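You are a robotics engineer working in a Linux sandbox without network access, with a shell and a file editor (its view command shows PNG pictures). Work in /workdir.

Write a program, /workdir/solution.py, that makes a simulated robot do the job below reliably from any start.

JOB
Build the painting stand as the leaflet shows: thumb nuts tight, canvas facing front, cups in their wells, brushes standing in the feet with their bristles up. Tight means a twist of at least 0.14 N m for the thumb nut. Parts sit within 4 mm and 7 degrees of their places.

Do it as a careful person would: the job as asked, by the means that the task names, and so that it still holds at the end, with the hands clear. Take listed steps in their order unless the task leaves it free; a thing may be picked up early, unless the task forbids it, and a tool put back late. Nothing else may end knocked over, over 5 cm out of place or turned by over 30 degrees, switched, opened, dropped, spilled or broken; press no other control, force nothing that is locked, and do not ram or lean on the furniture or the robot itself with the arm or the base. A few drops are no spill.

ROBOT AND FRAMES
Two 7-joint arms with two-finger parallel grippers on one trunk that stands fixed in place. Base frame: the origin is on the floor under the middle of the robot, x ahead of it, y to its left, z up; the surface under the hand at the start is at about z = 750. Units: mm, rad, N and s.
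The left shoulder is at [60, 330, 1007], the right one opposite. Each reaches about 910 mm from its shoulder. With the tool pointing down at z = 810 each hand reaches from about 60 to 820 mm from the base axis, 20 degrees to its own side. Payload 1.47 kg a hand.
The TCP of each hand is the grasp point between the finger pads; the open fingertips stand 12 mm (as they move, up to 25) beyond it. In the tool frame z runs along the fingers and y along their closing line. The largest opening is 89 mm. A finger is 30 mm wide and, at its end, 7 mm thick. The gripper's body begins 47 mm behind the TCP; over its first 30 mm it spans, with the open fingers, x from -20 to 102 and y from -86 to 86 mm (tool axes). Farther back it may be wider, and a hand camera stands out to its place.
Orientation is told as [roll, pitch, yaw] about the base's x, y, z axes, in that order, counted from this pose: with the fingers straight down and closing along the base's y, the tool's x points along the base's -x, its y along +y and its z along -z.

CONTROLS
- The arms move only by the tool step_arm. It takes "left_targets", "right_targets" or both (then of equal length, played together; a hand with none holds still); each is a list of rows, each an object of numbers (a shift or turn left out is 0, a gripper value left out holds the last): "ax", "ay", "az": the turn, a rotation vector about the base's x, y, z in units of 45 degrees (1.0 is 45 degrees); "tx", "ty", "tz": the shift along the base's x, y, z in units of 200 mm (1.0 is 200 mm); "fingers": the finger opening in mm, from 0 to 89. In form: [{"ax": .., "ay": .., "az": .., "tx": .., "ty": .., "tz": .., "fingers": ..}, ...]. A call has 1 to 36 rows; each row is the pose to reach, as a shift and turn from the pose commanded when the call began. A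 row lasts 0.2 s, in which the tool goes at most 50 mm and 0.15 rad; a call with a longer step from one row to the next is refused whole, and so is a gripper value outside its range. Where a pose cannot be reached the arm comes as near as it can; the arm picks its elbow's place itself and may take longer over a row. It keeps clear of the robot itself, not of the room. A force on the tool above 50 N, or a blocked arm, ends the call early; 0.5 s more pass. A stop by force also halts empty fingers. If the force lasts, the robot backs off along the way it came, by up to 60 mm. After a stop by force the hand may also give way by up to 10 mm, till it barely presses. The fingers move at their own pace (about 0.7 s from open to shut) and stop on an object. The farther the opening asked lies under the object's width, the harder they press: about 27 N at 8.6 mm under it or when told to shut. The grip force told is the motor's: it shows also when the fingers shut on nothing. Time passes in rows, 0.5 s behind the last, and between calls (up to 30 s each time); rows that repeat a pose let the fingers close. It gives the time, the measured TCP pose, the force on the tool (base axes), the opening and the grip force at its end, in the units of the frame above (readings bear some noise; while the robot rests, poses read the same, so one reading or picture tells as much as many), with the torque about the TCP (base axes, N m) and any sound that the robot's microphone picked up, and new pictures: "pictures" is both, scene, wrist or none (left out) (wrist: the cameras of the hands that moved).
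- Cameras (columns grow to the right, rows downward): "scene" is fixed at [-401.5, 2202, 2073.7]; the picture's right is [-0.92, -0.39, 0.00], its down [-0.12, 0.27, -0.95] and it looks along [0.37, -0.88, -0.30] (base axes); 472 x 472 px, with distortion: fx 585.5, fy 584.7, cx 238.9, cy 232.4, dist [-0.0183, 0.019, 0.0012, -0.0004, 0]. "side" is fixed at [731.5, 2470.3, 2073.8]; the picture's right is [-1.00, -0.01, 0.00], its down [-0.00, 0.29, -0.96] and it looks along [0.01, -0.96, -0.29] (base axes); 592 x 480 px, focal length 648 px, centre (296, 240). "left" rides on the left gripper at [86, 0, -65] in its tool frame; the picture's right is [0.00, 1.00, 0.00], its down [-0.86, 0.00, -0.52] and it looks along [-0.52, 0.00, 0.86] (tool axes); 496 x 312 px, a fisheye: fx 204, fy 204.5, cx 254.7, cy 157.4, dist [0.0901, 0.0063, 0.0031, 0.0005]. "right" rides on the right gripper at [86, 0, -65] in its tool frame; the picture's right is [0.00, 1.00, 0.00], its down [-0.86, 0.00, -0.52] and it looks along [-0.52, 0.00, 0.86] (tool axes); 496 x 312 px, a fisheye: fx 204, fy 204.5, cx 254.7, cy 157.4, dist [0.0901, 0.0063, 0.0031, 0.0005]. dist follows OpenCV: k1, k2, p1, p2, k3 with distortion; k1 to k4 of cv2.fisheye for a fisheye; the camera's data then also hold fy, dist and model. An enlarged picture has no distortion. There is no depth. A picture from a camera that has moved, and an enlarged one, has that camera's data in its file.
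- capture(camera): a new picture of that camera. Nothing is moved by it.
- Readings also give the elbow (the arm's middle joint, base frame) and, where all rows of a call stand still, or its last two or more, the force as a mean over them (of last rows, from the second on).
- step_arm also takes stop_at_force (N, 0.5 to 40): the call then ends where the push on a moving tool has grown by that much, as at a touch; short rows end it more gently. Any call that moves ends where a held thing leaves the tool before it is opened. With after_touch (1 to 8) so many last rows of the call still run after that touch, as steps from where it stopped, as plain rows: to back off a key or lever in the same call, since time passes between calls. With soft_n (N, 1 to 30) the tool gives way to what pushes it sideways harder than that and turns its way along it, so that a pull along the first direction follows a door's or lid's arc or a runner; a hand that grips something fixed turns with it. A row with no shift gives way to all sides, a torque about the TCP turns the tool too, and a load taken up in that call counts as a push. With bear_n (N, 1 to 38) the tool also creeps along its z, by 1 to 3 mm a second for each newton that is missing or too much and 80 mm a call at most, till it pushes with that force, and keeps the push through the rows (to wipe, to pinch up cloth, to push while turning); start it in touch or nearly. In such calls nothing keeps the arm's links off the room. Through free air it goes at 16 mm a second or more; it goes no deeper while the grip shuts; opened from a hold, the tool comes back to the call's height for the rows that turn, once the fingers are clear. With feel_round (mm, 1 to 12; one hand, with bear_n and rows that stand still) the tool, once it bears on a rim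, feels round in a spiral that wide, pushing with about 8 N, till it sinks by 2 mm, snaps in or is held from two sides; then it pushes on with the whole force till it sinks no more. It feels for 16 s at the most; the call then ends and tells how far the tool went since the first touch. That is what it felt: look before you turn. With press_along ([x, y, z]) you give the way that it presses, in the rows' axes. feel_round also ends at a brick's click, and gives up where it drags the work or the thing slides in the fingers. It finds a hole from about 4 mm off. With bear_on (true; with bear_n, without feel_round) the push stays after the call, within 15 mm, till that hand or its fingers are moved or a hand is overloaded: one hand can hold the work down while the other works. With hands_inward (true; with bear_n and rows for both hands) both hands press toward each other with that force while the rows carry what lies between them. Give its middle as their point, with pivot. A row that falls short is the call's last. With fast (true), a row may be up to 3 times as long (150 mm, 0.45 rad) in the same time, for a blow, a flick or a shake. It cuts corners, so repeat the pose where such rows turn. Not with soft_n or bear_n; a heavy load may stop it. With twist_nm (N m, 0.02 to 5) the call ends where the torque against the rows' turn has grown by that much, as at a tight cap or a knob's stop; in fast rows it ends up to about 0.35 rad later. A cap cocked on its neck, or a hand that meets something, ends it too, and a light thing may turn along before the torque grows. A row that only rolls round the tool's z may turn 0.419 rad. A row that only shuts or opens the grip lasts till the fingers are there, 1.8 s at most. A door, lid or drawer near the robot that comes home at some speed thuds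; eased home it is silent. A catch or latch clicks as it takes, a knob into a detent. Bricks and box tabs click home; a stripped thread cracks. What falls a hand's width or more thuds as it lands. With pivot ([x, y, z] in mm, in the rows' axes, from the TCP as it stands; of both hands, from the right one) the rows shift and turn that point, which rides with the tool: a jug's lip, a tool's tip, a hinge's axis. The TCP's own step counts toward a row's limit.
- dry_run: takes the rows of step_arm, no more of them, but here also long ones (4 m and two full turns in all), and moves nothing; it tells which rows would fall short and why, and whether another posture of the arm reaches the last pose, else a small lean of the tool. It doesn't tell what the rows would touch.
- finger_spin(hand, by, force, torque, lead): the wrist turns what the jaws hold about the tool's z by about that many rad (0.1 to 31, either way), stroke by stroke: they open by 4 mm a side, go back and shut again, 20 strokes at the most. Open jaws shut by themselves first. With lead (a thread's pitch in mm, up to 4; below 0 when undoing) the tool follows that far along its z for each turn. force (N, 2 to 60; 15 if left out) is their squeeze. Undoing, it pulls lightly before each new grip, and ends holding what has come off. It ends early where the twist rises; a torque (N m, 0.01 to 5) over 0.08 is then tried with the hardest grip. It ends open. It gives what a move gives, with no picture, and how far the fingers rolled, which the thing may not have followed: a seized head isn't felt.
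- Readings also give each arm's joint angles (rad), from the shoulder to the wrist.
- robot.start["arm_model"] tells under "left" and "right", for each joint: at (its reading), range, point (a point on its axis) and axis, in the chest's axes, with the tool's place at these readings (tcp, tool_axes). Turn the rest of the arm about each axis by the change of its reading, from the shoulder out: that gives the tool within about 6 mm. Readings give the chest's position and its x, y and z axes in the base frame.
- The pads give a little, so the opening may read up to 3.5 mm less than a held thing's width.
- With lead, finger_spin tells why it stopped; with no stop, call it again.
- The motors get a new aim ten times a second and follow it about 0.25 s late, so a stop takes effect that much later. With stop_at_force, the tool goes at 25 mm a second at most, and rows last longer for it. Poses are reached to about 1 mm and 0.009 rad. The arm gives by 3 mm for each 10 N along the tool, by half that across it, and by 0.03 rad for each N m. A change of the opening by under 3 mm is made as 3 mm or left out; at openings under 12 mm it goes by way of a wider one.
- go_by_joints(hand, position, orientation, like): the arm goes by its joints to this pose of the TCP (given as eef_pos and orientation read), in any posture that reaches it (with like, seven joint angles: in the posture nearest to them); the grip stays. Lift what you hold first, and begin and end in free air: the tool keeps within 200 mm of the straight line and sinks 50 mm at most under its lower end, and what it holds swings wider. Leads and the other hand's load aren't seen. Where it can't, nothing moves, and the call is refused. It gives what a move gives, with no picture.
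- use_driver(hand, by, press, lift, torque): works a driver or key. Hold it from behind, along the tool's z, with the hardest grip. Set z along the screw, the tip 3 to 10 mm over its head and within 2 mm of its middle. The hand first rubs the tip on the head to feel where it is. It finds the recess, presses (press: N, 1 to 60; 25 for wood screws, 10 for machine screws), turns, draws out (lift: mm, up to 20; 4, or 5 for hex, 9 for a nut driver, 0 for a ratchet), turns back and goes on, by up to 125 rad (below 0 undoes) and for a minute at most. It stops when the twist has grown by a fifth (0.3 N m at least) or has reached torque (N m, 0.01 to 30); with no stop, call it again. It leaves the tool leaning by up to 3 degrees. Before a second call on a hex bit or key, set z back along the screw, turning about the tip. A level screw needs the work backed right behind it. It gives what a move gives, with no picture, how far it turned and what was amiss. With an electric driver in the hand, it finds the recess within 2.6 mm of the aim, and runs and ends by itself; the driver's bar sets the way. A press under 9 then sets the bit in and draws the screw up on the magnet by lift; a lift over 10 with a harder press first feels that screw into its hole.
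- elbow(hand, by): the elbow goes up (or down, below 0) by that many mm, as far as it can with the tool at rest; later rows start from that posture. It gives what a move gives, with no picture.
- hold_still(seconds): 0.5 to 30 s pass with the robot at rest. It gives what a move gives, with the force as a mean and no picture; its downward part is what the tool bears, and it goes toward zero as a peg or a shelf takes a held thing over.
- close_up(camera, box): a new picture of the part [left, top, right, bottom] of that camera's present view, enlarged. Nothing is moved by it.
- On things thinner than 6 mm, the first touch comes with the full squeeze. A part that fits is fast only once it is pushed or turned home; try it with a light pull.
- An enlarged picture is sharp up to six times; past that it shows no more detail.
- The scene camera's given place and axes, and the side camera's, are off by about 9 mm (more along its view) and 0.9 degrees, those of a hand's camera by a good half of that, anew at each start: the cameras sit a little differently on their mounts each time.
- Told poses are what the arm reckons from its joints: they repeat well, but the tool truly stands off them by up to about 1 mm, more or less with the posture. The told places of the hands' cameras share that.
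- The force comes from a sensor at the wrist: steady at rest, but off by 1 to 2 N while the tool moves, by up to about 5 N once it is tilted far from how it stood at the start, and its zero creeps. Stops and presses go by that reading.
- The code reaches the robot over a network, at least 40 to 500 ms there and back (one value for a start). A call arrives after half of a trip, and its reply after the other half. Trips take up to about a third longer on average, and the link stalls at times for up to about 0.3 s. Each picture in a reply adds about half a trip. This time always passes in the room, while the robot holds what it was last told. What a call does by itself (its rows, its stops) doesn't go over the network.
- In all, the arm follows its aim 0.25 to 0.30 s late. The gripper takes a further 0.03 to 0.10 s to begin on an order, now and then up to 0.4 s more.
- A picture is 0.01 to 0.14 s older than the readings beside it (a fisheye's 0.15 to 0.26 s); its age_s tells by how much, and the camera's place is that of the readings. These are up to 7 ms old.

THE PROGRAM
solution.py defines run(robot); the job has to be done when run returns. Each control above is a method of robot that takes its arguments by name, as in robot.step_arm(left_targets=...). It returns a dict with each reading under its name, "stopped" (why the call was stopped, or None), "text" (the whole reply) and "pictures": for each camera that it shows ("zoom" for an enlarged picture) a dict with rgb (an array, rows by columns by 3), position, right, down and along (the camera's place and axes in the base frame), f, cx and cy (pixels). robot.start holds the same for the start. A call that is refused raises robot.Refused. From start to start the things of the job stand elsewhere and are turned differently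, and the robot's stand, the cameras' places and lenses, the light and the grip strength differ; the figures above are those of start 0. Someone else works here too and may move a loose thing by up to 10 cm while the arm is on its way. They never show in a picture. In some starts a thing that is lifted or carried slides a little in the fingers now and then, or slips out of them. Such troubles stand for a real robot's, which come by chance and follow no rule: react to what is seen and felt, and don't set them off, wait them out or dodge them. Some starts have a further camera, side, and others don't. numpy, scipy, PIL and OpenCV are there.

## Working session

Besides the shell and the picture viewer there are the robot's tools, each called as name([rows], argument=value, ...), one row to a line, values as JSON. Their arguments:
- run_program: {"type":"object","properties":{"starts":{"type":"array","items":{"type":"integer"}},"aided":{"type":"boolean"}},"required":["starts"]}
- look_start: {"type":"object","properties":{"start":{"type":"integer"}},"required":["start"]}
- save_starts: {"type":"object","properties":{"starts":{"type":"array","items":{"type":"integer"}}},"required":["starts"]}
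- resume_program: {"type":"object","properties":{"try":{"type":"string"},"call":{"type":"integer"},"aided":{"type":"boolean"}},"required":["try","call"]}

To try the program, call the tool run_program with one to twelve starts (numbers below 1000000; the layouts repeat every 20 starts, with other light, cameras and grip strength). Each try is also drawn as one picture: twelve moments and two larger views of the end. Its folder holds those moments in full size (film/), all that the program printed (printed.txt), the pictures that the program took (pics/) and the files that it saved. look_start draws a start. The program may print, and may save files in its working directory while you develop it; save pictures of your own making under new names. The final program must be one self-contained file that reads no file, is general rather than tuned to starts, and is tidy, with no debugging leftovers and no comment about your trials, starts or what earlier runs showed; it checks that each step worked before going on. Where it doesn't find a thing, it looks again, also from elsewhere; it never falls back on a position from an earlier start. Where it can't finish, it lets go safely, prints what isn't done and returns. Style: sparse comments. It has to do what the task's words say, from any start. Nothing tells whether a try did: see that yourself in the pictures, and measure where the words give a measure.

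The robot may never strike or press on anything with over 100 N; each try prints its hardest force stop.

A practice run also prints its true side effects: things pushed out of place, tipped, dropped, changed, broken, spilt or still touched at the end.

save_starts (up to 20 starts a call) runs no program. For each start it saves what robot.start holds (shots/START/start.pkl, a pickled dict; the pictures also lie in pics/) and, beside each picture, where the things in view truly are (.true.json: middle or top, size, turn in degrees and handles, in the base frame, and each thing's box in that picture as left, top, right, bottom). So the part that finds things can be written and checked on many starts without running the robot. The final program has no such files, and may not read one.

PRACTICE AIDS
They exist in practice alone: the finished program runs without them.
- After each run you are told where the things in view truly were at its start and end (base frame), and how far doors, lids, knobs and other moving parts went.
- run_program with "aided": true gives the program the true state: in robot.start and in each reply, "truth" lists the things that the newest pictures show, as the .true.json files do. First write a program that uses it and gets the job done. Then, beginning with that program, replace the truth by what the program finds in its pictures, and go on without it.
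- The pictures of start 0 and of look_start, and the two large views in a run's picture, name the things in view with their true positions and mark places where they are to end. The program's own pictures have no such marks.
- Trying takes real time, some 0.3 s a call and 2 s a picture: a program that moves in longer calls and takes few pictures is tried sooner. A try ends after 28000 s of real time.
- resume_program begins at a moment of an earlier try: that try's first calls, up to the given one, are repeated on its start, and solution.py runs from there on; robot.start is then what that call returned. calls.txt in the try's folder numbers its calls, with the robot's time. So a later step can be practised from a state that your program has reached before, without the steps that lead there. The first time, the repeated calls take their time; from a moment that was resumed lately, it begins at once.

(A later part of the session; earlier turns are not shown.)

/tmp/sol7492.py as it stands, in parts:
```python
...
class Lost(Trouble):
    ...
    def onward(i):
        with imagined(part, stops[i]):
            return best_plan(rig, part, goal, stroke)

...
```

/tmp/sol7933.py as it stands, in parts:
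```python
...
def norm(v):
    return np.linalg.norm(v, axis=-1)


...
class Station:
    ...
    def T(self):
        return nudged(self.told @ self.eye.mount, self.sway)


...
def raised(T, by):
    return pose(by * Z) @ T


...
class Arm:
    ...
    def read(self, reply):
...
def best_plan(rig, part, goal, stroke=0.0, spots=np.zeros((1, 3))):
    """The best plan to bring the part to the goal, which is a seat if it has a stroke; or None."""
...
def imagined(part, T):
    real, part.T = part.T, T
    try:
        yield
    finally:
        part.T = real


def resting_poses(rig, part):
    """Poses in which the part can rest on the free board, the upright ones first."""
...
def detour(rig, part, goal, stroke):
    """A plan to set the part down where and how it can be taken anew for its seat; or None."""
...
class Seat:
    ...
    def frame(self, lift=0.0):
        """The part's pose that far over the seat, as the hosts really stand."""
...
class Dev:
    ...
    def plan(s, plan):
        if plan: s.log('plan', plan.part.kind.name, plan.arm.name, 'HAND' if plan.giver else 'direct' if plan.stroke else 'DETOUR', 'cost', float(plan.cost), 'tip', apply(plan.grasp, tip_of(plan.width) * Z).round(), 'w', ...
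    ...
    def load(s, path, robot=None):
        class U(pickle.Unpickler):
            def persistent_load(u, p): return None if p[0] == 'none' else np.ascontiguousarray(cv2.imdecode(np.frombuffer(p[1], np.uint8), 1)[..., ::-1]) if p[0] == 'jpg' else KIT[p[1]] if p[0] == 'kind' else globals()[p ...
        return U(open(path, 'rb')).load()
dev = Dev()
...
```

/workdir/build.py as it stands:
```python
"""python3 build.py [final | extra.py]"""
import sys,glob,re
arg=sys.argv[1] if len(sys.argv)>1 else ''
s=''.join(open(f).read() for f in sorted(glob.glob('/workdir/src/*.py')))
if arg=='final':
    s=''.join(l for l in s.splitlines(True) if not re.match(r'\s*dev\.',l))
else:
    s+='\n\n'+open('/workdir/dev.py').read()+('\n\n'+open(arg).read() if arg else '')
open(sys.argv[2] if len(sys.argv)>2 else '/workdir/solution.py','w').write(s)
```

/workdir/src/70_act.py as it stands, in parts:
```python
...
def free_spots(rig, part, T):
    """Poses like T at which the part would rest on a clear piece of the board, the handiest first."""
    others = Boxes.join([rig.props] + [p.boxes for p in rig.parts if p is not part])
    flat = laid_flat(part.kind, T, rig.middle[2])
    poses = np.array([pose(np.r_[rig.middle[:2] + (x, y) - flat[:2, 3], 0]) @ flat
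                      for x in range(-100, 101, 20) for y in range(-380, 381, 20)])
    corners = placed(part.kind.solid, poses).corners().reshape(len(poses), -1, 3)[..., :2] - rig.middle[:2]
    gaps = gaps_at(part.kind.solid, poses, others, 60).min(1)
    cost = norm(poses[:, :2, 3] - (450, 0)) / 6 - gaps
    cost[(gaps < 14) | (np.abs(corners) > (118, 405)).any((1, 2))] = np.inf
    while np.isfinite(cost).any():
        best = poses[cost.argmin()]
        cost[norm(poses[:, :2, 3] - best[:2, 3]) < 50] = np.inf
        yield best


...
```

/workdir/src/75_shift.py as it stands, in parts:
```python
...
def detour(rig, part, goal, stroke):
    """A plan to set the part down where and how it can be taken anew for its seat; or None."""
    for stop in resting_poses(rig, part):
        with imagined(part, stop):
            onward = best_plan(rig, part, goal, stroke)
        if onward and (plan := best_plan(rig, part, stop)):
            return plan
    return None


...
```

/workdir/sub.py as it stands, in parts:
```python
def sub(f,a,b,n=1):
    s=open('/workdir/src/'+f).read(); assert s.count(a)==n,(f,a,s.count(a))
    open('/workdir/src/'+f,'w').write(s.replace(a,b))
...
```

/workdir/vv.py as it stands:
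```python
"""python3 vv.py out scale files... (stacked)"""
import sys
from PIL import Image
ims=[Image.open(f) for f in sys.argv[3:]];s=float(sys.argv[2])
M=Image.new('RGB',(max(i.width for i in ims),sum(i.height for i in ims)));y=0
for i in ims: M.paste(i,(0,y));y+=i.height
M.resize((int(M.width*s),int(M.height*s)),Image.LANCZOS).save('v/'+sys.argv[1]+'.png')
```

View /workdir/runs/019_start58/pics/000_left.png

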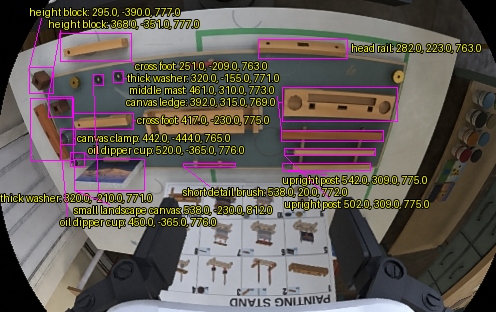

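```bash
cd /workdir && python3 vv.py a 0.7 runs/018_start38/d0539_inspect.jpg runs/018_start38/d0574_inspect.jpg; cat src/35_find.py
```

```text
# ---------------------------------------------------------------- finding parts in pictures

CELL = 2.0
SURE, LIKELY = 0.8, 0.55
FLAT = (6, 6, 0.1, 1e-4, 1e-4, 0.1)


def up_to(axis):
    """A turn that brings this axis of a part to the top."""
    return spin(np.pi * X) if axis[2] < -0.9 else spin(unit(cross(axis, Z)) * angle(axis, Z))


class Chart:
    """The views of one station laid flat on a level plane: colours, and how the edges run."""

    def __init__(self, views, level, low, high):
        self.station, self.level, self.low = views[0].station, level, np.asarray(low, float)
        x, y = np.meshgrid(*[np.arange(a, b, CELL) for a, b in zip(low, high)], indexing='ij')
        points = np.c_[x.ravel(), y.ravel(), np.full(x.size, level)]
        layers, depth = np.zeros(x.shape + (5,), np.float32), np.zeros(x.shape)
        for view in views:
            uv = view.project(points)
            blur = 0.4 * CELL * view.f[0] / (self.station.T[2, 3] - level)
            rgb = cv2.remap(cv2.GaussianBlur(view.rgb.astype(np.float32), (0, 0), blur),
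                            uv.reshape(*x.shape, 2).astype(np.float32), None, cv2.INTER_LINEAR)
            log = np.log(rgb + 30)
            log = 2 * log - log.mean(2, keepdims=True)
            gx, gy = cv2.Sobel(log, -1, 0, 1) / 4, cv2.Sobel(log, -1, 1, 0) / 4
            xx, yy, xy = (gx * gx).mean(2), (gy * gy).mean(2), (gx * gy).mean(2)
            inside = cv2.distanceTransform(view.inside(uv).reshape(x.shape).astype(np.uint8), cv2.DIST_C, 3)
            better = inside > np.maximum(depth, 1)
            layers[better] = np.dstack([rgb, np.dstack([xx - yy, 2 * xy]) / (xx + yy + 0.15 ** 2)[..., None]])[better]
            depth[better] = inside[better]
        self.rgb, self.edges = layers[..., :3], cv2.GaussianBlur(layers[..., 3:], (0, 0), 0.7)

    def colour(self, paint):
        if paint == 'linen':
            return sky_blue(self.rgb, self.station.eye.tint)
        like = likeness(self.rgb, paint, self.station.eye.tint)
        if paint == 'steel':
            grey = self.rgb.mean(2) + 5
            like = like * np.clip(np.log(cv2.medianBlur(grey.clip(0, 255).astype(np.uint8), 25) / grey + 1e-3) / 0.2, 0, 1)
        return like

    def suggest(self, kind, rest, ground, most=5):
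        """Rough poses at which the part, lying with that axis up, would match, each with its merit."""
        R = up_to(rest)
        corners = apply(R, kind.solid.corners())
        top, length = corners[:, 2].max(), norm(corners[:, :2]).max()
        P, tangent, out, weight, sort = kind.seen_from(3000 * rest + 1e-3, 6000)
        P, tangent = (apply(R, v) @ (1, 1j, 0) for v in (P, tangent))
        normal = 1j * tangent * np.sign((apply(R, out) @ (1, -1j, 0) * 1j * tangent).real)
        weight = weight * np.where(sort == 0, 1, 0.4)
        weight, painted = weight / weight.sum(), (sort == 0) / max((sort == 0).sum(), 1)
        eye = self.station.T[:3, 3]
        z = 0.7 * kind.perch - corners[:, 2].min()
        scale = (eye[2] - self.level) / (eye[2] - self.level + 14 - z - top)
        half = int(scale * (length + 6) / CELL) + 1
        layers = np.dstack([self.edges, self.colour(kind.paint)]).astype(np.float32)
        layers = cv2.copyMakeBorder(layers, half, half, half, half, cv2.BORDER_CONSTANT)
        upright = kind.round and abs(rest[2]) > 0.9
        yaws = np.linspace(0, np.pi, 1 if upright else int(np.pi * length / 6) + 3, endpoint=False)
        best, best_yaw = np.full(self.rgb.shape[:2], -9.0), np.zeros(self.rgb.shape[:2])
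        for yaw in yaws:
            spun = np.exp(1j * yaw)
            cells = [(scale * (P + d * normal) * spun / CELL).round() for d in (0, -3, 4)]
            rows, columns = (int(max(np.abs(f(c)).max() for c in cells)) for f in (np.real, np.imag))
            pattern = np.zeros((2 * rows + 1, 2 * columns + 1, 3), np.float32)
            double = (normal * spun) ** 2 * weight
            for cell, layer, amount in ((0, 0, double.real), (0, 1, double.imag), (1, 2, 0.4 * painted),
                                        (2, 2, (1.5 if kind.paint == 'linen' else -0.2) * painted)):
                np.add.at(pattern[..., layer], (cells[cell].real.astype(int) + rows, cells[cell].imag.astype(int) + columns), amount)
            merit = cv2.matchTemplate(layers[half - rows:len(layers) - half + rows, half - columns:layers.shape[1] - half + columns],
                                      pattern, cv2.TM_CCORR)
            best_yaw[merit > best] = yaw
            best = np.maximum(best, merit)
        peaks = np.argwhere(best >= cv2.dilate(best, np.ones((13, 13))))
        found = []
        for i, j in peaks[np.argsort(-best[tuple(peaks.T)])[:most]]:
            xy = eye[:2] + (self.low + CELL * np.array([i, j]) - eye[:2]) / scale
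            found.append((best[i, j], pose(np.r_[xy, ground(xy) + z], turn(best_yaw[i, j] * Z)) @ R))
        return found


@functools.cache
def lookalikes(kind):
    """The turns that leave a part's rough outline as it is but not the part itself."""
    size, found = kind.high - kind.low, []
    for R in sorted(Rotation.create_group('O').as_matrix().round(), key=lambda R: -np.trace(R)):
        T = pose(kind.heart) @ pose(R=R) @ pose(-kind.heart)
        if (np.abs(np.log(np.abs(R) @ size / size)) < 0.4).all() and not any(
                np.allclose(T, F @ S, atol=1e-6) for F in found for S in kind.turns):
            found.append(T)
    return found


def showing(views, kind, T):
    corners = apply(T, np.r_[kind.solid.corners(), [np.zeros(3)]])
    return [view for view in views if view.inside(view.project(corners), -20).any()]


def painting(T, views, blind):
    """How much of the canvas's front is blue, and how much brighter its upper half, the sky, is; None if unseen."""
    grid = np.array([(-8, y, z) for y in range(-66, 67, 12) for z in range(-42, 43, 12)])
    points, colours, heights = apply(T, grid), [np.zeros((0, 3))], []
    for view in views:
        eye, uv = view.station.T[:3, 3], view.project(points)
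        seen = view.inside(uv) & ~(blind + view.station.blind).hides(points, eye)
        if seen.any() and unit(eye - T[:3, 3]) @ T[:3, 0] < -0.15:
            colours.append(view.sample(uv[seen][None])[0])
            heights += list(grid[seen, 2])
    rgb, upper = np.concatenate(colours), np.array(heights) > 0
    if min(upper.sum(), (~upper).sum()) < 8:
        return None
    return sky_blue(rgb, views[0].station.eye.tint).mean(), np.log((rgb[upper].mean() + 5) / (rgb[~upper].mean() + 5))


def colours_at(points, views, blind):
    """The colours at some groups of points, from each view that shows a group's first point."""
    found = [np.zeros((0, points.shape[1], 3))]
    for view in views:
        uv = view.project(points.reshape(-1, 3)).reshape(len(points), -1, 2)
        seen = view.inside(uv[:, 0]) & ~(blind + view.station.blind).hides(points[:, 0], view.station.T[:3, 3])
        if seen.any():
            found.append(view.sample(uv[seen]))
    return np.concatenate(found)


def filling(kind, T, views, blind):
    """How well the colours inside the part's outline suit it."""
    like = np.concatenate([likeness(colours_at(apply(T, kind.core)[:, None], [view], blind), kind.paint, view.station.eye.tint)
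                           for view in views] + [np.zeros((0, 1))])
    return np.minimum(3 * like, 1).sum() / max(len(like), 1)


def shine(T, views, blind):
    """How much of a cup's rim stands out as a bright line."""
    ring = [[(r * np.cos(t), r * np.sin(t), 14.2) for r in (14.7, 14.2, 15.2, 12.5, 17)] for t in np.arange(0, 360, 10) * DEG]
    grey = colours_at(apply(T, ring), views, blind + KIT['cup'].opaque.at(T)).mean(2) + 10
    return np.clip(np.log(grey[:, :3].max(1) / grey[:, 3:].min(1)) / 0.2, 0, 1) @ (grey[:, :3].max(1) > 1.03 * grey[:, 3:].max(1)) / (len(grey) + 5)


def settled(kind, T, views, blind, reach, sway=None, sigma=(12, 12, 4, 0.1, 0.1, 0.1)):
    body, views = Body(kind, T, sigma), showing(views, kind, T)
    body.traces = fit([body], views, blind + kind.props_at(T), reach, sway) if views else []
    if kind.name == 'canvas':
        blue, sky = painting(body.T, views, blind) or (0.05, 0.02 * body.T[2, 2])
        body.score *= min(0.6 + 2 * blue, 1.15)
        body.worth += body.count * min(blue, 0.3) * (2 + np.sign(sky))
    elif kind.name == 'cup':
        body.credit(0.5 * (shine(body.T, views, blind) - 0.6))
    else:
        body.credit(min(filling(kind, body.T, views, blind) - 0.8, 0))
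    return body


def askew(kind, T):
    """Twists to the ways in which a part seen at T might lie instead: higher, lower, leaning on something, or toppled."""
    way, shifts = kind.way(T), [6 * Z, 12 * Z]
    if (kind.high - kind.low).max() > 60:
        shifts, leans = shifts + [13 * way], [22 * way, 45 * way, 13 * cross(Z, way)]
    else:
        leans = [lean * turn(a * DEG * Z) @ way for a in (0, 45, 90, 135) for lean in (26, 85)[:len(kind.rests)]]
    return [side * twist for twist in [np.r_[shift, 0, 0, 0] for shift in shifts]
            + [np.r_[0, 0, 0, lean * DEG] for lean in leans] for side in (1, -1)]


def best_pose(kind, T, views, blind, sway, thorough):
    """The pose near T that the views bear out best. Its lead tells by how much it beats the lookalikes."""
    best = settled(kind, T, views, blind, 9, sway)
    for twist in askew(kind, T) if thorough else ():
        if best.score < 0.9:
            best = max(best, settled(kind, nudged(T, twist), views, blind, 8, sway), key=lambda b: b.worth)
    rivals = [best]
    if best.score > 0.35:
        rivals += [settled(kind, best.T @ F, views, blind, 5, sway) for F in lookalikes(kind)[1:]]
    best.worth += 0.01 * best.count
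    rivals.sort(key=lambda b: -b.worth)
    rivals[0].lead = rivals[0].worth - rivals[1].worth if len(rivals) > 1 else np.inf
    return rivals[0]


def laid_flat(kind, T, level):
    """The nearest pose in which the part rests squarely at that level."""
    axis = np.argmax(np.abs(T[2, :3]))
    up = T[:3, axis] * np.sign(T[2, axis])
    flat = nudged(T, np.r_[0, 0, 0, unit(cross(up, Z)) * angle(up, Z)])
    return raised(flat, level - apply(flat, kind.solid.corners())[:, 2].min())


def grounded(body, views, blind, sway, ground):
    """The body lying flat on the board, the table or its props, if the views allow that."""
    kind = body.shape
    lowest = apply(body.T, kind.solid.corners())[:, 2].min()
    level = max(ground(point) for point in apply(body.T, 0.8 * kind.core))
    flats = [settled(kind, laid_flat(kind, body.T, level + perch), views, blind, 4, sway, FLAT)
             for perch in {0, kind.perch} if abs(level + perch - lowest) < 14]
    flat = max(flats, key=lambda b: b.worth, default=None)
    if flat is None or flat.score < body.score - 0.06:
        return body
    flat.flat, flat.lead = True, body.lead
    return flat


def overlap(kind, T, others):
    """Whether the part would take up room that one of the others has."""
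    return kind.solid.grown(-2).at(T).gap(Boxes.join(o.solid.at(at) for o, at in others), 1) < -1


def recognise(kinds, sights, rig, without=()):
    """Looks for parts of these kinds in the views of some stations; gives the bodies found."""
    views = sum(sights, [])
    level = rig.middle[2] + 10
    charts = []
    for sight in filter(None, sights):
        beam, station = Body(rig.beam.kind, rig.beam.T, (0.01, 0.01, 0.01, 1e-5, 1e-5, 1e-5)), sight[0].station
        fit([beam], showing(sight, beam.shape, beam.T), rig.blind(rig.beam), 6, (1.0, 0.004))
        dev.log('registered', station.sway * dev.K, beam.score, beam.count, level=1)
        if beam.score > 0.7:
            station.told = station.T @ inv(station.eye.mount)
        station.sway, below = np.zeros(6), station.T[:2, 3]
        charts.append(Chart(sight, level, below - (250, 230), below + (330, 230)))
    known = [(p.kind, p.T) for p in rig.parts if p not in without]
    wanted, found, tried, doubtful = list(kinds), [], {}, []

    def taken():
        return known + [(b.shape, b.T) for b in found]

    def examine(kind, T, thorough):
        blind = Boxes.join([rig.hiding] + [k.opaque.at(at) for k, at in taken()])
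        body = best_pose(kind, T, views, blind, (0.4, 0.0007), thorough)
        if body.score > 0.45:
            body = grounded(body, views, blind, (0.6, 0.0015), rig.ground)
        gap = kind.solid.at(body.T).gap(blind)
        body.credit(-0.02 * max(gap - kind.perch - 6, -3 - gap, 0))
        return body if gap > -7 and body.count > 50 else None

    def accept(bodies, least):
        for body in sorted(bodies, key=lambda b: 0.15 * (abs(b.T[2, :3] @ b.shape.rests[0]) < 0.5) - b.score):
            if body.score > least and body.shape in wanted and not overlap(body.shape, body.T, taken()):
                wanted.remove(body.shape)
                found.append(body)

    for thorough in (False, True):
        for kind in dict.fromkeys(wanted):
            hints = [hint for rest in (kind.rests[1:] if thorough else kind.rests[:1]) for chart in charts
                     for hint in chart.suggest(kind, rest, rig.ground)]
            tried[kind] = sorted(tried.get(kind, []) + hints, key=lambda hint: -hint[0])
            seen = []
            for merit, T in tried[kind]:
                if kind not in wanted or len(seen) > 3 + wanted.count(kind):
                    break
                if overlap(kind, T, taken()) or any(norm(T[:3, 3] - S[:3, 3]) < 12 and abs(T[2, :3] @ S[2, :3]) > 0.9 for S in seen):
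                    continue
                seen.append(T)
                if thorough and not kind.perch:
                    T = raised(T, rig.middle[2] - BOARD / 2 - rig.ground(T[:3, 3]))
                body = examine(kind, T, thorough)
                dev.log('   try', kind.name, thorough, float(merit), T[:3, 3].round(), *([body.T[:3, 3].round(), body.score, body.count, body.lead] if body else []), level=1)
                if body:
                    doubtful.append(body)
                    odd = kind.paint == 'steel' and abs(body.T[2, 2]) < 0.5 or kind.name == 'block' and not body.flat
                    accept([body], SURE + 0.1 * odd)
    accept(doubtful, LIKELY)
    return found
```

```bash
cd /workdir && cat off.py; cat > t_p.py <<'E'
exec(open('off.py').read())
import time
f=glob.glob('runs/018_start29/k*_left_brush.pkl')[0]
rig,seats=dev.load(f)
seat=seats[-1];part=[p for p in rig.parts if not p.built][0]
print(part.place-rig.middle,part.T[:3,2],rig.sheet[:3,3]-rig.middle)
t=time.time()
p=best_plan(rig,part,seat.frame(),seat.stroke,seat.spots);print(p,time.time()-t)
p=best_plan(rig,part,part.T);print(p,time.time()-t)
if p: dev.plan(p)
p=detour(rig,part,seat.frame(),seat.stroke);print(p,time.time()-t)
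if p: dev.plan(p)
E
python3 t_p.py; tail -32 runs/018_start29/log.txt | cut -c1-220
```

```text
import os,sys,types,json,glob
os.environ['OMP_NUM_THREADS']=os.environ['OPENBLAS_NUM_THREADS']='1'
os.system('python3 /workdir/build.py "" /tmp/sol%d.py'%os.getpid());exec(compile(open('/tmp/sol%d.py'%os.getpid()).read(),'/tmp/sol%d.py'%os.getpid(),'exec'))
dev.file=None
K=(1,1,1,1e3,1e3,1e3)
NAMES={'canvas clamp':'clamp','canvas ledge':'ledge','cross foot':'foot','head rail':'rail','height block':'block','middle mast':'mast','oil dipper cup':'cup','short detail brush':'brush','small landscape canvas':'canvas','thick washer':'washer','upright post':'post'}
def truth(i):
    seen={}
    for f in glob.glob(f'/workdir/shots/{i%20}/pics/*.true.json'):
        for t in json.load(open(f))['things']: seen[(NAMES.get(t['name'],t['name']),tuple(t['centre']))]=t
    out=[(n,np.array(c,float)) for n,c in seen]
    b=[c for n,c in out if n=='ledge'][0]+(33,-295,-7)
    return out+[('beam',b),('brush',b+(-111,0,10))]
def offline(i): return Rig(types.SimpleNamespace(start=pickle.load(open(f'/workdir/shots/{i}/start.pkl','rb'))))
[112.53  -0.53  10.6 ] [-0. -1. -0.] [184.68  63.07 -12.  ]
None 1.608781337738037
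<__main__.Plan object at 0x7f8601ad2f90> 3.0485475063323975
[0 0s c3] plan brush left DETOUR cost 3.84 tip [  0.   0. -50.] w 7.20 pick z [-0.   -0.5  -0.87] put z [-0.   -0.5  -0.87] x [-0.   -0.87  0.5 ] up [ 1. -0. -0.] [ 1. -0. -0.]
None 18.532569408416748
[1003 1413s c138] down None [ 0.2   0.24  0.06  0.2   0.   -1.04] [-0.2  0.4 -0.2]
[1004 1414s c138] gripped 6.80 [-0.3  0.6 -0.1] [-0.08 -0.03 -0.03]
[1005 1416s c138] lifted None 6.80 [-0.4  0.9 -0.7] [-0.13 -0.06 -0.02]
[1013 1423s c139] measure [0.88, 0.88] brush [-0.6 -0.3  0.9 -4.5 -0.2  0. ] 0.88 beam [ 0.8  0.   0.7 -2.4  0.6  3.3] 0.71 ledge [ 1.1  0.3  0.6 -5.   1.3  2.3] 0.78 canvas [ 0.7  0.4  0.7 -5.   2.2  9.6] 0.89 post [ 0.
[1018 1431s c139] watched True [519.2 182.2 835.5] [ 0.55  0.55 -0.63]
[1024 1433s c140] measure [0.88, 0.88] brush [ 0.1 -0.7 -1.6  6.3  4.5 -0. ] 0.88 beam [-0.1 -0.4  0.  -2.  -0.8  0.9] 0.72 ledge [-0.2 -0.2  0.1 -0.3 -0.1  1.2] 0.85 canvas [ 0.3 -0.9  0.1 -1.5 -0.5 -1.2] 0.88 post [-0.
[1024 1433s c140] off [0.51 0.   0.9 ] [-2.79 -7.08 -0.26]
[1030 1436s c141] measure [0.88, 0.89] brush [ 0.3 -0.3  0.   0.2  1.5  0. ] 0.88 beam [ 0.4  0.1  0.  -0.5  0.   0.5] 0.71 ledge [ 0.4  0.1  0.  -0.7 -0.3 -0.2] 0.83 canvas [ 0.3  0.1  0.  -0.7 -0.6 -0.2] 0.88 post [ 0.
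[1030 1436s c141] off [0.63 0.15 0.32] [-4.92 -9.08 -0.27]
[1036 1439s c141] measure [0.88] brush [-0.1 -0.1 -0.2  0.5  0.2 -0. ] 0.88 beam [-0.1 -0.1 -0.1 -0.  -0.9 -0.4] 0.70 ledge [-0.1 -0.1  0.  -0.1 -0.8 -0.3] 0.85 canvas [-0.1 -0.2  0.  -0.5 -0.4  0.3] 0.88 post [-0.2 -0.1
[1036 1439s c141] off [-0.1  -0.38  0.23] [-5.41 -9.31  0.74]
[1039 1447s c141] descent True left 0.10 home 0.00 [-0.2  0.2  0.7] [0.32 0.06 0.47]
[1047 1451s c142] after left brush [ 0.07  0.61  0.6  -3.35  1.12 -0.27] [0.88] [0.63, 0.83, 0.73, 0.91, 0.91, 0.0] [-64.31 100.96  70.47]
[1047 1451s c142] ===== right brush
[1047 1451s c148] plan brush left DETOUR cost 4.02 tip [ -3.   0. -59.] w 7.20 pick z [-0.   -0.26 -0.97] put z [ 0.26 -0.   -0.97] x [0.97 0.   0.26] up [ 1. -0. -0.] [ 1. -0. -0.]
[1057 1472s c148] take brush [1.27 1.69 0.16 0.09 0.   4.04] 0.88
[1060 1476s c148] down None [ 0.06 -0.29 -0.16  1.71  1.94 -2.8 ] [-1.3  0.7  0.2]
[1061 1476s c148] gripped 6.80 [-1.3  0.7  0.2] [-0.13 -0.14  0.04]
[1062 1478s c148] lifted None 6.80 [-1.2  0.4 -0.1] [-0.05 -0.14  0.04]
[1068 1484s c148] measure [0.87, 0.84] brush [ -1.2  -0.4  -0.2  -0.1 -36.1   1.9] 0.87 
[1076 1494s c148] set down [-0.37 -0.81 -6.    0.   -0.    0.52] 0.85
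[1076 1494s c149] plan brush right direct cost 5.34 tip [0. 3. 1.] w 7.20 pick z [ 0.  0. -1.] put z [0. 1. 0.] x [-0. -0.  1.] up [-0. -1.  0.] [0. 0. 1.]
[1083 1504s c149] take brush [ 0.46 -0.65 -0.02 -0.   -0.22 -4.24] 0.92
[1086 1509s c149] down None [-0.07  0.18 -0.43 -2.    0.23  2.13] [ 0.4  0.  -0.1]
[1087 1510s c149] gripped 6.80 [0.2 0.  0. ] [-0.01  0.05  0.  ]
[1088 1511s c149] lifted None 6.80 [ 0.4  0.1 -0.3] [-0.02  0.05  0.01]
[1093 1518s c149] measure [0.91] brush [-0.2 -0.5 -0.4  0.8 -0.5 -0. ] 0.91 beam [ 0.9 -0.7 -1.6  1.3 -0.   1.4] 0.83 ledge [ 0.9 -0.7 -1.7  1.6 -0.7 -0.5] 0.85 canvas [ 1.1 -1.  -1.7  2.2  2.8 -5.4] 0.83 post [ 1.  -0.8
[1096 1525s c149] watched True [469.   18.1 886.2] [ 0.49  0.   -0.87]
[1102 1527s c150] measure [0.86, 0.88] brush [-0.2 -0.  -0.2 -0.6 -1.   0. ] 0.86 beam [-0.1 -0.1  0.5 -0.3  1.8 -1. ] 0.93 ledge [-0.1 -0.1  0.4 -1.1  1.5 -1. ] 0.84 canvas [ 0.   0.2  0.4 -2.6  0.1 -1.1] 0.89 post [-0.
[1102 1527s c150] off [-0.04  0.06  0.6 ] [ 3.34 -0.03  0.46]
[1105 1535s c150] descent True left 0.27 home 0.00 [-0.2  0.7  0.9] [ 0.14 -0.02  0.09]
[1113 1540s c151] after right brush [ 0.42  0.32  0.32 -1.86  4.59 -0.17] [0.85] [0.87, 0.89, 0.52, 0.83, 0.84, 0.0] [-63.66 -99.79  70.18]
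```

```bash
cd /workdir && grep -n -A32 "^def resting_poses\|^def detour" src_018/*.py | cut -d- -f2- | cut -c1-200 | head -70; cat > t_p.py <<'E'
exec(open('off.py').read())
import time
f=glob.glob('runs/018_start29/k*_left_brush.pkl')[0]
rig,seats=dev.load(f)
seat=seats[-1];part=[p for p in rig.parts if not p.built][0]
for stop in resting_poses(rig,part):
    with imagined(part, stop): onward = best_plan(rig, part, seat.frame(), seat.stroke)
    print((stop[:3,3]-rig.middle).round(),stop[:3,2].round(1),onward and (onward.arm.name,onward.cost),bool(best_plan(rig,part,stop)))
E
python3 t_p.py
```

```text
src_018/75_shift.py:18:def resting_poses(rig, part):
19-    """Poses in which the part can rest on the free board, the upright ones first."""
20-    kind, ups = part.kind, []
21-    size = kind.high - kind.low
22-    for up in (Z, X, -X, Y, -Y, -Z):
23-        steady = size[up == 0].min() > 0.1 * abs(size @ up)
24-        if steady and not any(S[:3, :3] @ up @ other > 0.99 for S in kind.turns for other in ups):
25-            ups.append(up)
26-            way = kind.way(up_to(up))
27-            spots = [free_spots(rig, part, spin((yaw * DEG - np.arctan2(way[1], way[0])) * Z) @ up_to(up))
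28-                     for yaw in ((0,) if kind.round and up[2] else (90, 0, 270, 180, 45, 135))]
29-            yield from itertools.islice((T for T in itertools.chain(*itertools.zip_longest(*spots)) if T is not None),
30-                                        6 if len(spots) == 1 else 12)
31-
32-
src_018/75_shift.py:33:def detour(rig, part, goal, stroke, steps=1):
34-    """A plan to set the part down where and how it can be taken anew: for its seat, or for so many more steps to that."""
35-    if not best_plan(rig, part, part.T):
36-        return None
37-    stops = list(resting_poses(rig, part))
38-
39-    @functools.cache
40-    def onward(i):
41-        with imagined(part, stops[i]):
42-            return best_plan(rig, part, goal, stroke)
43-
44-    def towards(j):
45-        return best_plan(rig, part, stops[j]) or best_plan(rig, part, raised(stops[j], 6))
46-
47-    def leads_on(i):
48-        with imagined(part, stops[i]):
49-            return clasp_plan(rig, part) or any(map(towards, itertools.islice(filter(onward, range(len(stops))), 6)))
50-
51-    if steps == 1:
52-        return next(filter(None, map(towards, filter(onward, range(len(stops))))), None)
53-    return next((plan for i in range(len(stops)) if (plan := towards(i)) and leads_on(i)), None)
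54-
55-
56-def clasp_plan(rig, part):
57-    """How both hands can clasp a long part by its ends and roll it a quarter turn nearer to upright:
58-    its path, and for each arm the grasp and the first posture. Or None."""
59-    kind, start = part.kind, part.T
60-    uprightness = lambda T: max((T @ S)[2, 2] for S in kind.turns)
61-    if kind.high[1] < 70 or abs(start[2, 1]) > 0.4 or abs(start[1, 1]) < 0.5:
62-        return None
63-    rooms = [Room(arm, [part], []) for arm in rig.arms]
64-    things, left = rooms[0].things, np.sign(start[1, 1])
65-    for roll in (90 * DEG, -90 * DEG):
[ -40. -260.    4.] [-0.  1. -0.] ('right', np.float64(5.333881708496874)) False
[ -40. -300.    4.] [ 1.  0. -0.] ('right', np.float64(5.332825093627704)) False
[ -40. -260.    4.] [-0. -1. -0.] ('right', np.float64(5.3355526413641945)) False
[ -40. -300.    4.] [-1.  0. -0.] ('right', np.float64(5.670335083168162)) False
[ -40. -260.    4.] [ 0.7  0.7 -0. ] ('right', np.float64(5.333035360665247)) False
[ -60. -340.    4.] [-0.7  0.7 -0. ] ('right', np.float64(5.353651685591862)) False
[  20. -260.    4.] [-0.  1. -0.] ('right', np.float64(5.349282947365689)) False
[ -40. -360.    4.] [ 1.  0. -0.] ('right', np.float64(5.334570904645415)) False
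[  20. -260.    4.] [-0. -1. -0.] ('right', np.float64(5.351287379191291)) False
[ -40. -360.    4.] [-1.  0. -0.] ('right', np.float64(5.633605892997533)) False
[ -60. -320.    4.] [ 0.7  0.7 -0. ] ('right', np.float64(5.334508557103263)) False
[   0. -320.    4.] [-0.7  0.7 -0. ] ('right', np.float64(5.360126938186877)) False
```

```bash
cd /workdir && cat > /tmp/e.py <<'E'
from sub import *
sub('70_act.py','''        cost[norm(poses[:, :2, 3] - best[:2, 3]) < 50] = np.inf
''','''        apart = norm(poses[:, :2, 3] - best[:2, 3])
        cost += np.where(apart < 50, np.inf, np.maximum(300 - apart, 0) / 4)
''')
sub('75_shift.py','''        if onward and (plan := best_plan(rig, part, stop)):
''','''        if onward and (plan := best_plan(rig, part, stop) or best_plan(rig, part, raised(stop, 6))):
''')
E
PYTHONPATH=. python3 /tmp/e.py; python3 t_p.py > f1.txt & timeout 550 python3 fake.py 9 16 > f2.txt 2>&1; wait; cat f1.txt f2.txt
```

```text
[ -40. -260.    4.] [-0.  1. -0.] ('right', np.float64(5.333881708496874)) False
[ -40. -300.    4.] [ 1.  0. -0.] ('right', np.float64(5.332825093627704)) False
[ -40. -260.    4.] [-0. -1. -0.] ('right', np.float64(5.3355526413641945)) False
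[ -40. -300.    4.] [-1.  0. -0.] ('right', np.float64(5.670335083168162)) False
[ -40. -260.    4.] [ 0.7  0.7 -0. ] ('right', np.float64(5.333035360665247)) False
[ -60. -340.    4.] [-0.7  0.7 -0. ] ('right', np.float64(5.353651685591862)) False
[-100.  240.    4.] [-0.  1. -0.] ('left', np.float64(6.106520158183946)) False
[-40. 160.   4.] [ 1.  0. -0.] None False
[-100.  240.    4.] [-0. -1. -0.] ('left', np.float64(6.108295583219919)) False
[-40. 160.   4.] [-1.  0. -0.] None False
[-60. 240.   4.] [ 0.7  0.7 -0. ] ('left', np.float64(6.090929875429433)) False
[-60. 220.   4.] [-0.7  0.7 -0. ] ('left', np.float64(6.099690643418803)) False
9 57s right brush L-DET4 R3
Traceback (most recent call last):
  File "/tmp/sol8025.py", line 1105, in ask
    return getattr(robot, control)(**arguments)
           ~~~~~~~^^^^^^^^^^^^^^^^
AttributeError: 'NoneType' object has no attribute 'close_up'

During handling of the above exception, another exception occurred:

Traceback (most recent call last):
  File "/workdir/fake.py", line 76, in <module>
    t=time.process_time();notes.clear();fill(seat);t=time.process_time()-t
                                        ~~~~^^^^^^
  File "/tmp/sol8025.py", line 2743, in fill
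    try: _fill(seat)
         ~~~~~^^^^^^
  File "/tmp/sol8025.py", line 2609, in fill
    parts = loose_parts(seat)
  File "/tmp/sol8025.py", line 2566, in loose_parts
    if not parts and search(rig, [kind], whole_table(rig)):
                     ~~~~~~^^^^^^^^^^^^^^^^^^^^^^^^^^^^^^^
  File "/tmp/sol8025.py", line 1768, in search
    sights.append(overlook(arm, spot))
                  ~~~~~~~~^^^^^^^^^^^
  File "/tmp/sol8025.py", line 1750, in overlook
    return [arm.zoom(np.array([arm.lens['cx'] + column, row]), 60) for column in (-112, 0, 112) for row in (60, 172)]
            ~~~~~~~~^^^^^^^^^^^^^^^^^^^^^^^^^^^^^^^^^^^^^^^^^^^^^^
  File "/tmp/sol8025.py", line 1169, in zoom
    return self.view(self.ask('close_up', camera=self.name, box=box)['pictures']['zoom'])
                     ~~~~~~~~^^^^^^^^^^^^^^^^^^^^^^^^^^^^^^^^^^^^^^^
  File "/tmp/sol8025.py", line 1106, in ask
    except robot.Refused as refusal:
           ^^^^^^^^^^^^^
AttributeError: 'NoneType' object has no attribute 'Refused'
```

```bash
cd /workdir && cat src/40_kin.py
```

```text
# ---------------------------------------------------------------- arms

TOOL_DOWN = np.diag([-1.0, 1.0, -1.0])
CAMERA = pose((86.4, 0, -64.5), turn(-31.1 * DEG * Y) @ np.c_[Y, -X, Z])
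OPEN = 89.0


def tip_of(width):
    """How far the fingertips stand beyond the TCP; they swing on links of 55 mm."""
    return 12 + np.sqrt(55 ** 2 - (width / 2 - 9) ** 2) - 42


def finger_boxes(width, sweep=0.0):
    """The fingers at that opening, with all that they sweep as they open farther by so much."""
    tip, pad, w = tip_of(np.clip(18, width, width + sweep)), width / 2, (width + sweep) / 2
    spans = [((-15.5, 15.5), (pad, w + 7.5), (tip - 10, tip)), ((-15.5, 15.5), (pad, w + 14), (tip - 39, tip - 9)),
             ((-15.5, 15.5), (min(w + 1, 30), w + 22), (tip - 68, tip - 39)), ((-9, 9), (w + 10, w + 43), (tip - 100, tip - 54))]
    return Boxes.spans(*[(x, (side * y[0], side * y[1]), z) for x, y, z in spans for side in (-1, 1)])


PALM = (Boxes.spans(((-27, 27), (-52, 52), (-90, -46)), ((-37, 37), (-50, 56), (-175, -90)),
                    ((-57, -30), (-17, 17), (-118, -81)))
        + Boxes([(0, 0, -15)], [(13, 13, 13)]).at(CAMERA) + Boxes([(58, 0, -106)], [(34, 6, 6)], [turn(-32 * DEG * Y)]))


def hand_boxes(width, sweep=0.0):
    return finger_boxes(width, sweep) + PALM


def blind_boxes(width):
    """What the hand hides from its own camera."""
    return finger_boxes(width).grown(0.5) + PALM[[0]]


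def placed(boxes, poses):
    """The boxes at each of many poses."""
    R = poses[:, :3, :3]
    return Boxes(boxes.centre @ R.transpose(0, 2, 1) + poses[:, None, :3, 3], np.tile(boxes.half, (len(poses), 1)),
                 (R[:, None] @ boxes.axes).reshape(-1, 3, 3))


def gaps_at(boxes, poses, obstacles, limit=30.0):
    """Per pose and box, the distance to the obstacles."""
    return np.concatenate([placed(boxes, poses[i:i + 100]).gaps(obstacles, limit) for i in range(0, len(poses), 100)]
                          + [np.zeros(0)]).reshape(len(poses), len(boxes))


class Chain:
    """Kinematics of one arm, for many postures at once."""

    RADII = np.array([65, 65, 65, 65, 72, 66, 58, 56, 56, 58, 62, 68, 56, 44, 42, 42.0])
    EASY = np.array([0.7, -0.3, -0.3, 2.0, 0.0, 1.3, 0.0])

    def __init__(self, model, chest):
        self.at = np.array(model['at'])
        self.low, self.high = np.array(model['range']).T
        self.low[5], self.high[5], self.high[3] = max(self.low[5], -1.3), min(self.high[5], 2.6), min(self.high[3], 2.95)
        self.point = apply(chest, model['point'])
        self.axis = unit(model['axis']) @ chest[:3, :3].T
        self.home = chest @ pose(model['tcp'], np.array(model['tool_axes']).T)
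        self.skew = cross(np.eye(3)[None], self.axis[:, None])

    def forward(self, q):
        d = (np.atleast_2d(q) - self.at)[..., None, None]
        turns = np.eye(3) + np.sin(d) * self.skew + (1 - np.cos(d)) * (self.skew @ self.skew)
        R, t = np.tile(np.eye(3), (len(d), 1, 1)), np.zeros((len(d), 3))
        points, axes = np.empty((2, len(d), 7, 3))
        for j in range(7):
            points[:, j], axes[:, j] = R @ self.point[j] + t, R @ self.axis[j]
            R = R @ turns[:, j]
            t = points[:, j] - R @ self.point[j]
        T = np.tile(np.eye(4), (len(d), 1, 1))
        T[:, :3, :3], T[:, :3, 3] = R @ self.home[:3, :3], R @ self.home[:3, 3] + t
        return T, points, axes

    def spheres(self, q):
        """Tool poses, and the centres of spheres that cover the links."""
        T, p, a = self.forward(q)
        shoulder, upper, elbow, wrist = p[:, 0], p[:, 2], p[:, 3], p[:, 4]
        fore = wrist + a[:, 4] * ((elbow - wrist) * a[:, 4]).sum(1, keepdims=True)
        back = [T[:, :3, 3] - d * T[:, :3, 2] for d in (255, 220, 190)]
        return T, np.stack([shoulder + s * (upper - shoulder) for s in (0, 0.3, 0.6, 0.9)] + [elbow]
                           + [fore + s * (wrist - fore) for s in np.linspace(0, 1, 7)] + [(wrist + back[0]) / 2] + back, 1)

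    def jacobian(self, q):
        T, p, a = self.forward(q)
        return T, np.concatenate([cross(a, T[:, None, :3, 3] - p) / 300, a], 2).transpose(0, 2, 1)

    def solve(self, goals, q, steps=30, ease=0.0):
        """Postures for the goals, from q on by least motion; ease also relaxes them."""
        q = np.array(q, float)
        for step in range(steps + 1):
            T, J = self.jacobian(q)
            error = np.c_[(goals[:, :3, 3] - T[:, :3, 3]) / 300,
                          Rotation.from_matrix(goals[:, :3, :3] @ T[:, :3, :3].transpose(0, 2, 1)).as_rotvec()]
            if step == steps or (not ease and norm(error).max() < 1e-3):
                break
            drift = np.zeros_like(q)
            if ease and step < steps - 4:
                drift = np.clip(-ease * (self.strain(q + 1e-4, False) - self.strain(q, False)) / 1e-4, -0.2, 0.2)
            rest = error - (J @ drift[..., None])[..., 0]
            change = drift + (J.transpose(0, 2, 1) @ np.linalg.solve(
                J @ J.transpose(0, 2, 1) + 2e-3 * np.eye(6), rest[..., None]))[..., 0]
            q = np.clip(q + change / np.maximum(np.abs(change).max(1, keepdims=True) / 0.5, 1), self.low, self.high)
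        return q, norm(error) < 4e-3

    def strain(self, q, total=True):
        room = np.minimum(q - self.low, self.high - q)
        each = 3 * np.exp(-room / 0.18) + (q - self.EASY) ** 2 * (0.06, 0.1, 0.1, 0.03, 0.04, 0.05, 0)
        return each.sum(-1) if total else each

    def postures(self, goals, near):
        """Several postures for each goal, with their costs."""
        seeds = [near] + [np.r_[arm, wrist, roll] for arm in ((0.7, -0.3, -0.3, 2.0), (0.0, 0.6, -0.9, 1.6))
                          for wrist in ((0, 1.3), (1.3, 1.0), (-1.3, 1.0), (0, -0.5)) for roll in (-1.7, 1.7)]
        q, ok = self.solve(np.repeat(goals, len(seeds), 0), np.tile(seeds, (len(goals), 1)), 32, 0.6)
        agility = np.linalg.svd(self.jacobian(q)[1], compute_uv=False)[:, -1]
        cost = np.where(ok, self.strain(q) + np.maximum(0.3 / (agility + 0.01) - 1.2, 0), np.inf)
        return q.reshape(len(goals), -1, 7), cost.reshape(len(goals), -1)

    def follow(self, poses, q):
        """The postures that rows through these poses would lead to from each q, and whether they do."""
        path, good = [], np.ones(len(q), bool)
        for T in poses:
            q, ok = self.solve(np.broadcast_to(T, (len(q), 4, 4)), q, 8)
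            good &= ok & (np.minimum(q - self.low, self.high - q).min(1) > 0.1)
            path.append(q)
        return np.stack(path, 1), good


def between(A, B, step=30.0, swing=0.13):
    """Poses from A (left out) to B."""
    twist = twist_between(A, B)
    count = int(max(np.ceil(norm(twist[:3]) / step), np.ceil(norm(twist[3:]) / swing), 1))
    return [nudged(A, twist * (k + 1) / count) for k in range(count)]


def through(poses, step=30.0):
    return [T for A, B in zip(poses, poses[1:]) for T in between(A, B, step)]


def raised(T, by):
    return pose(by * Z) @ T
```

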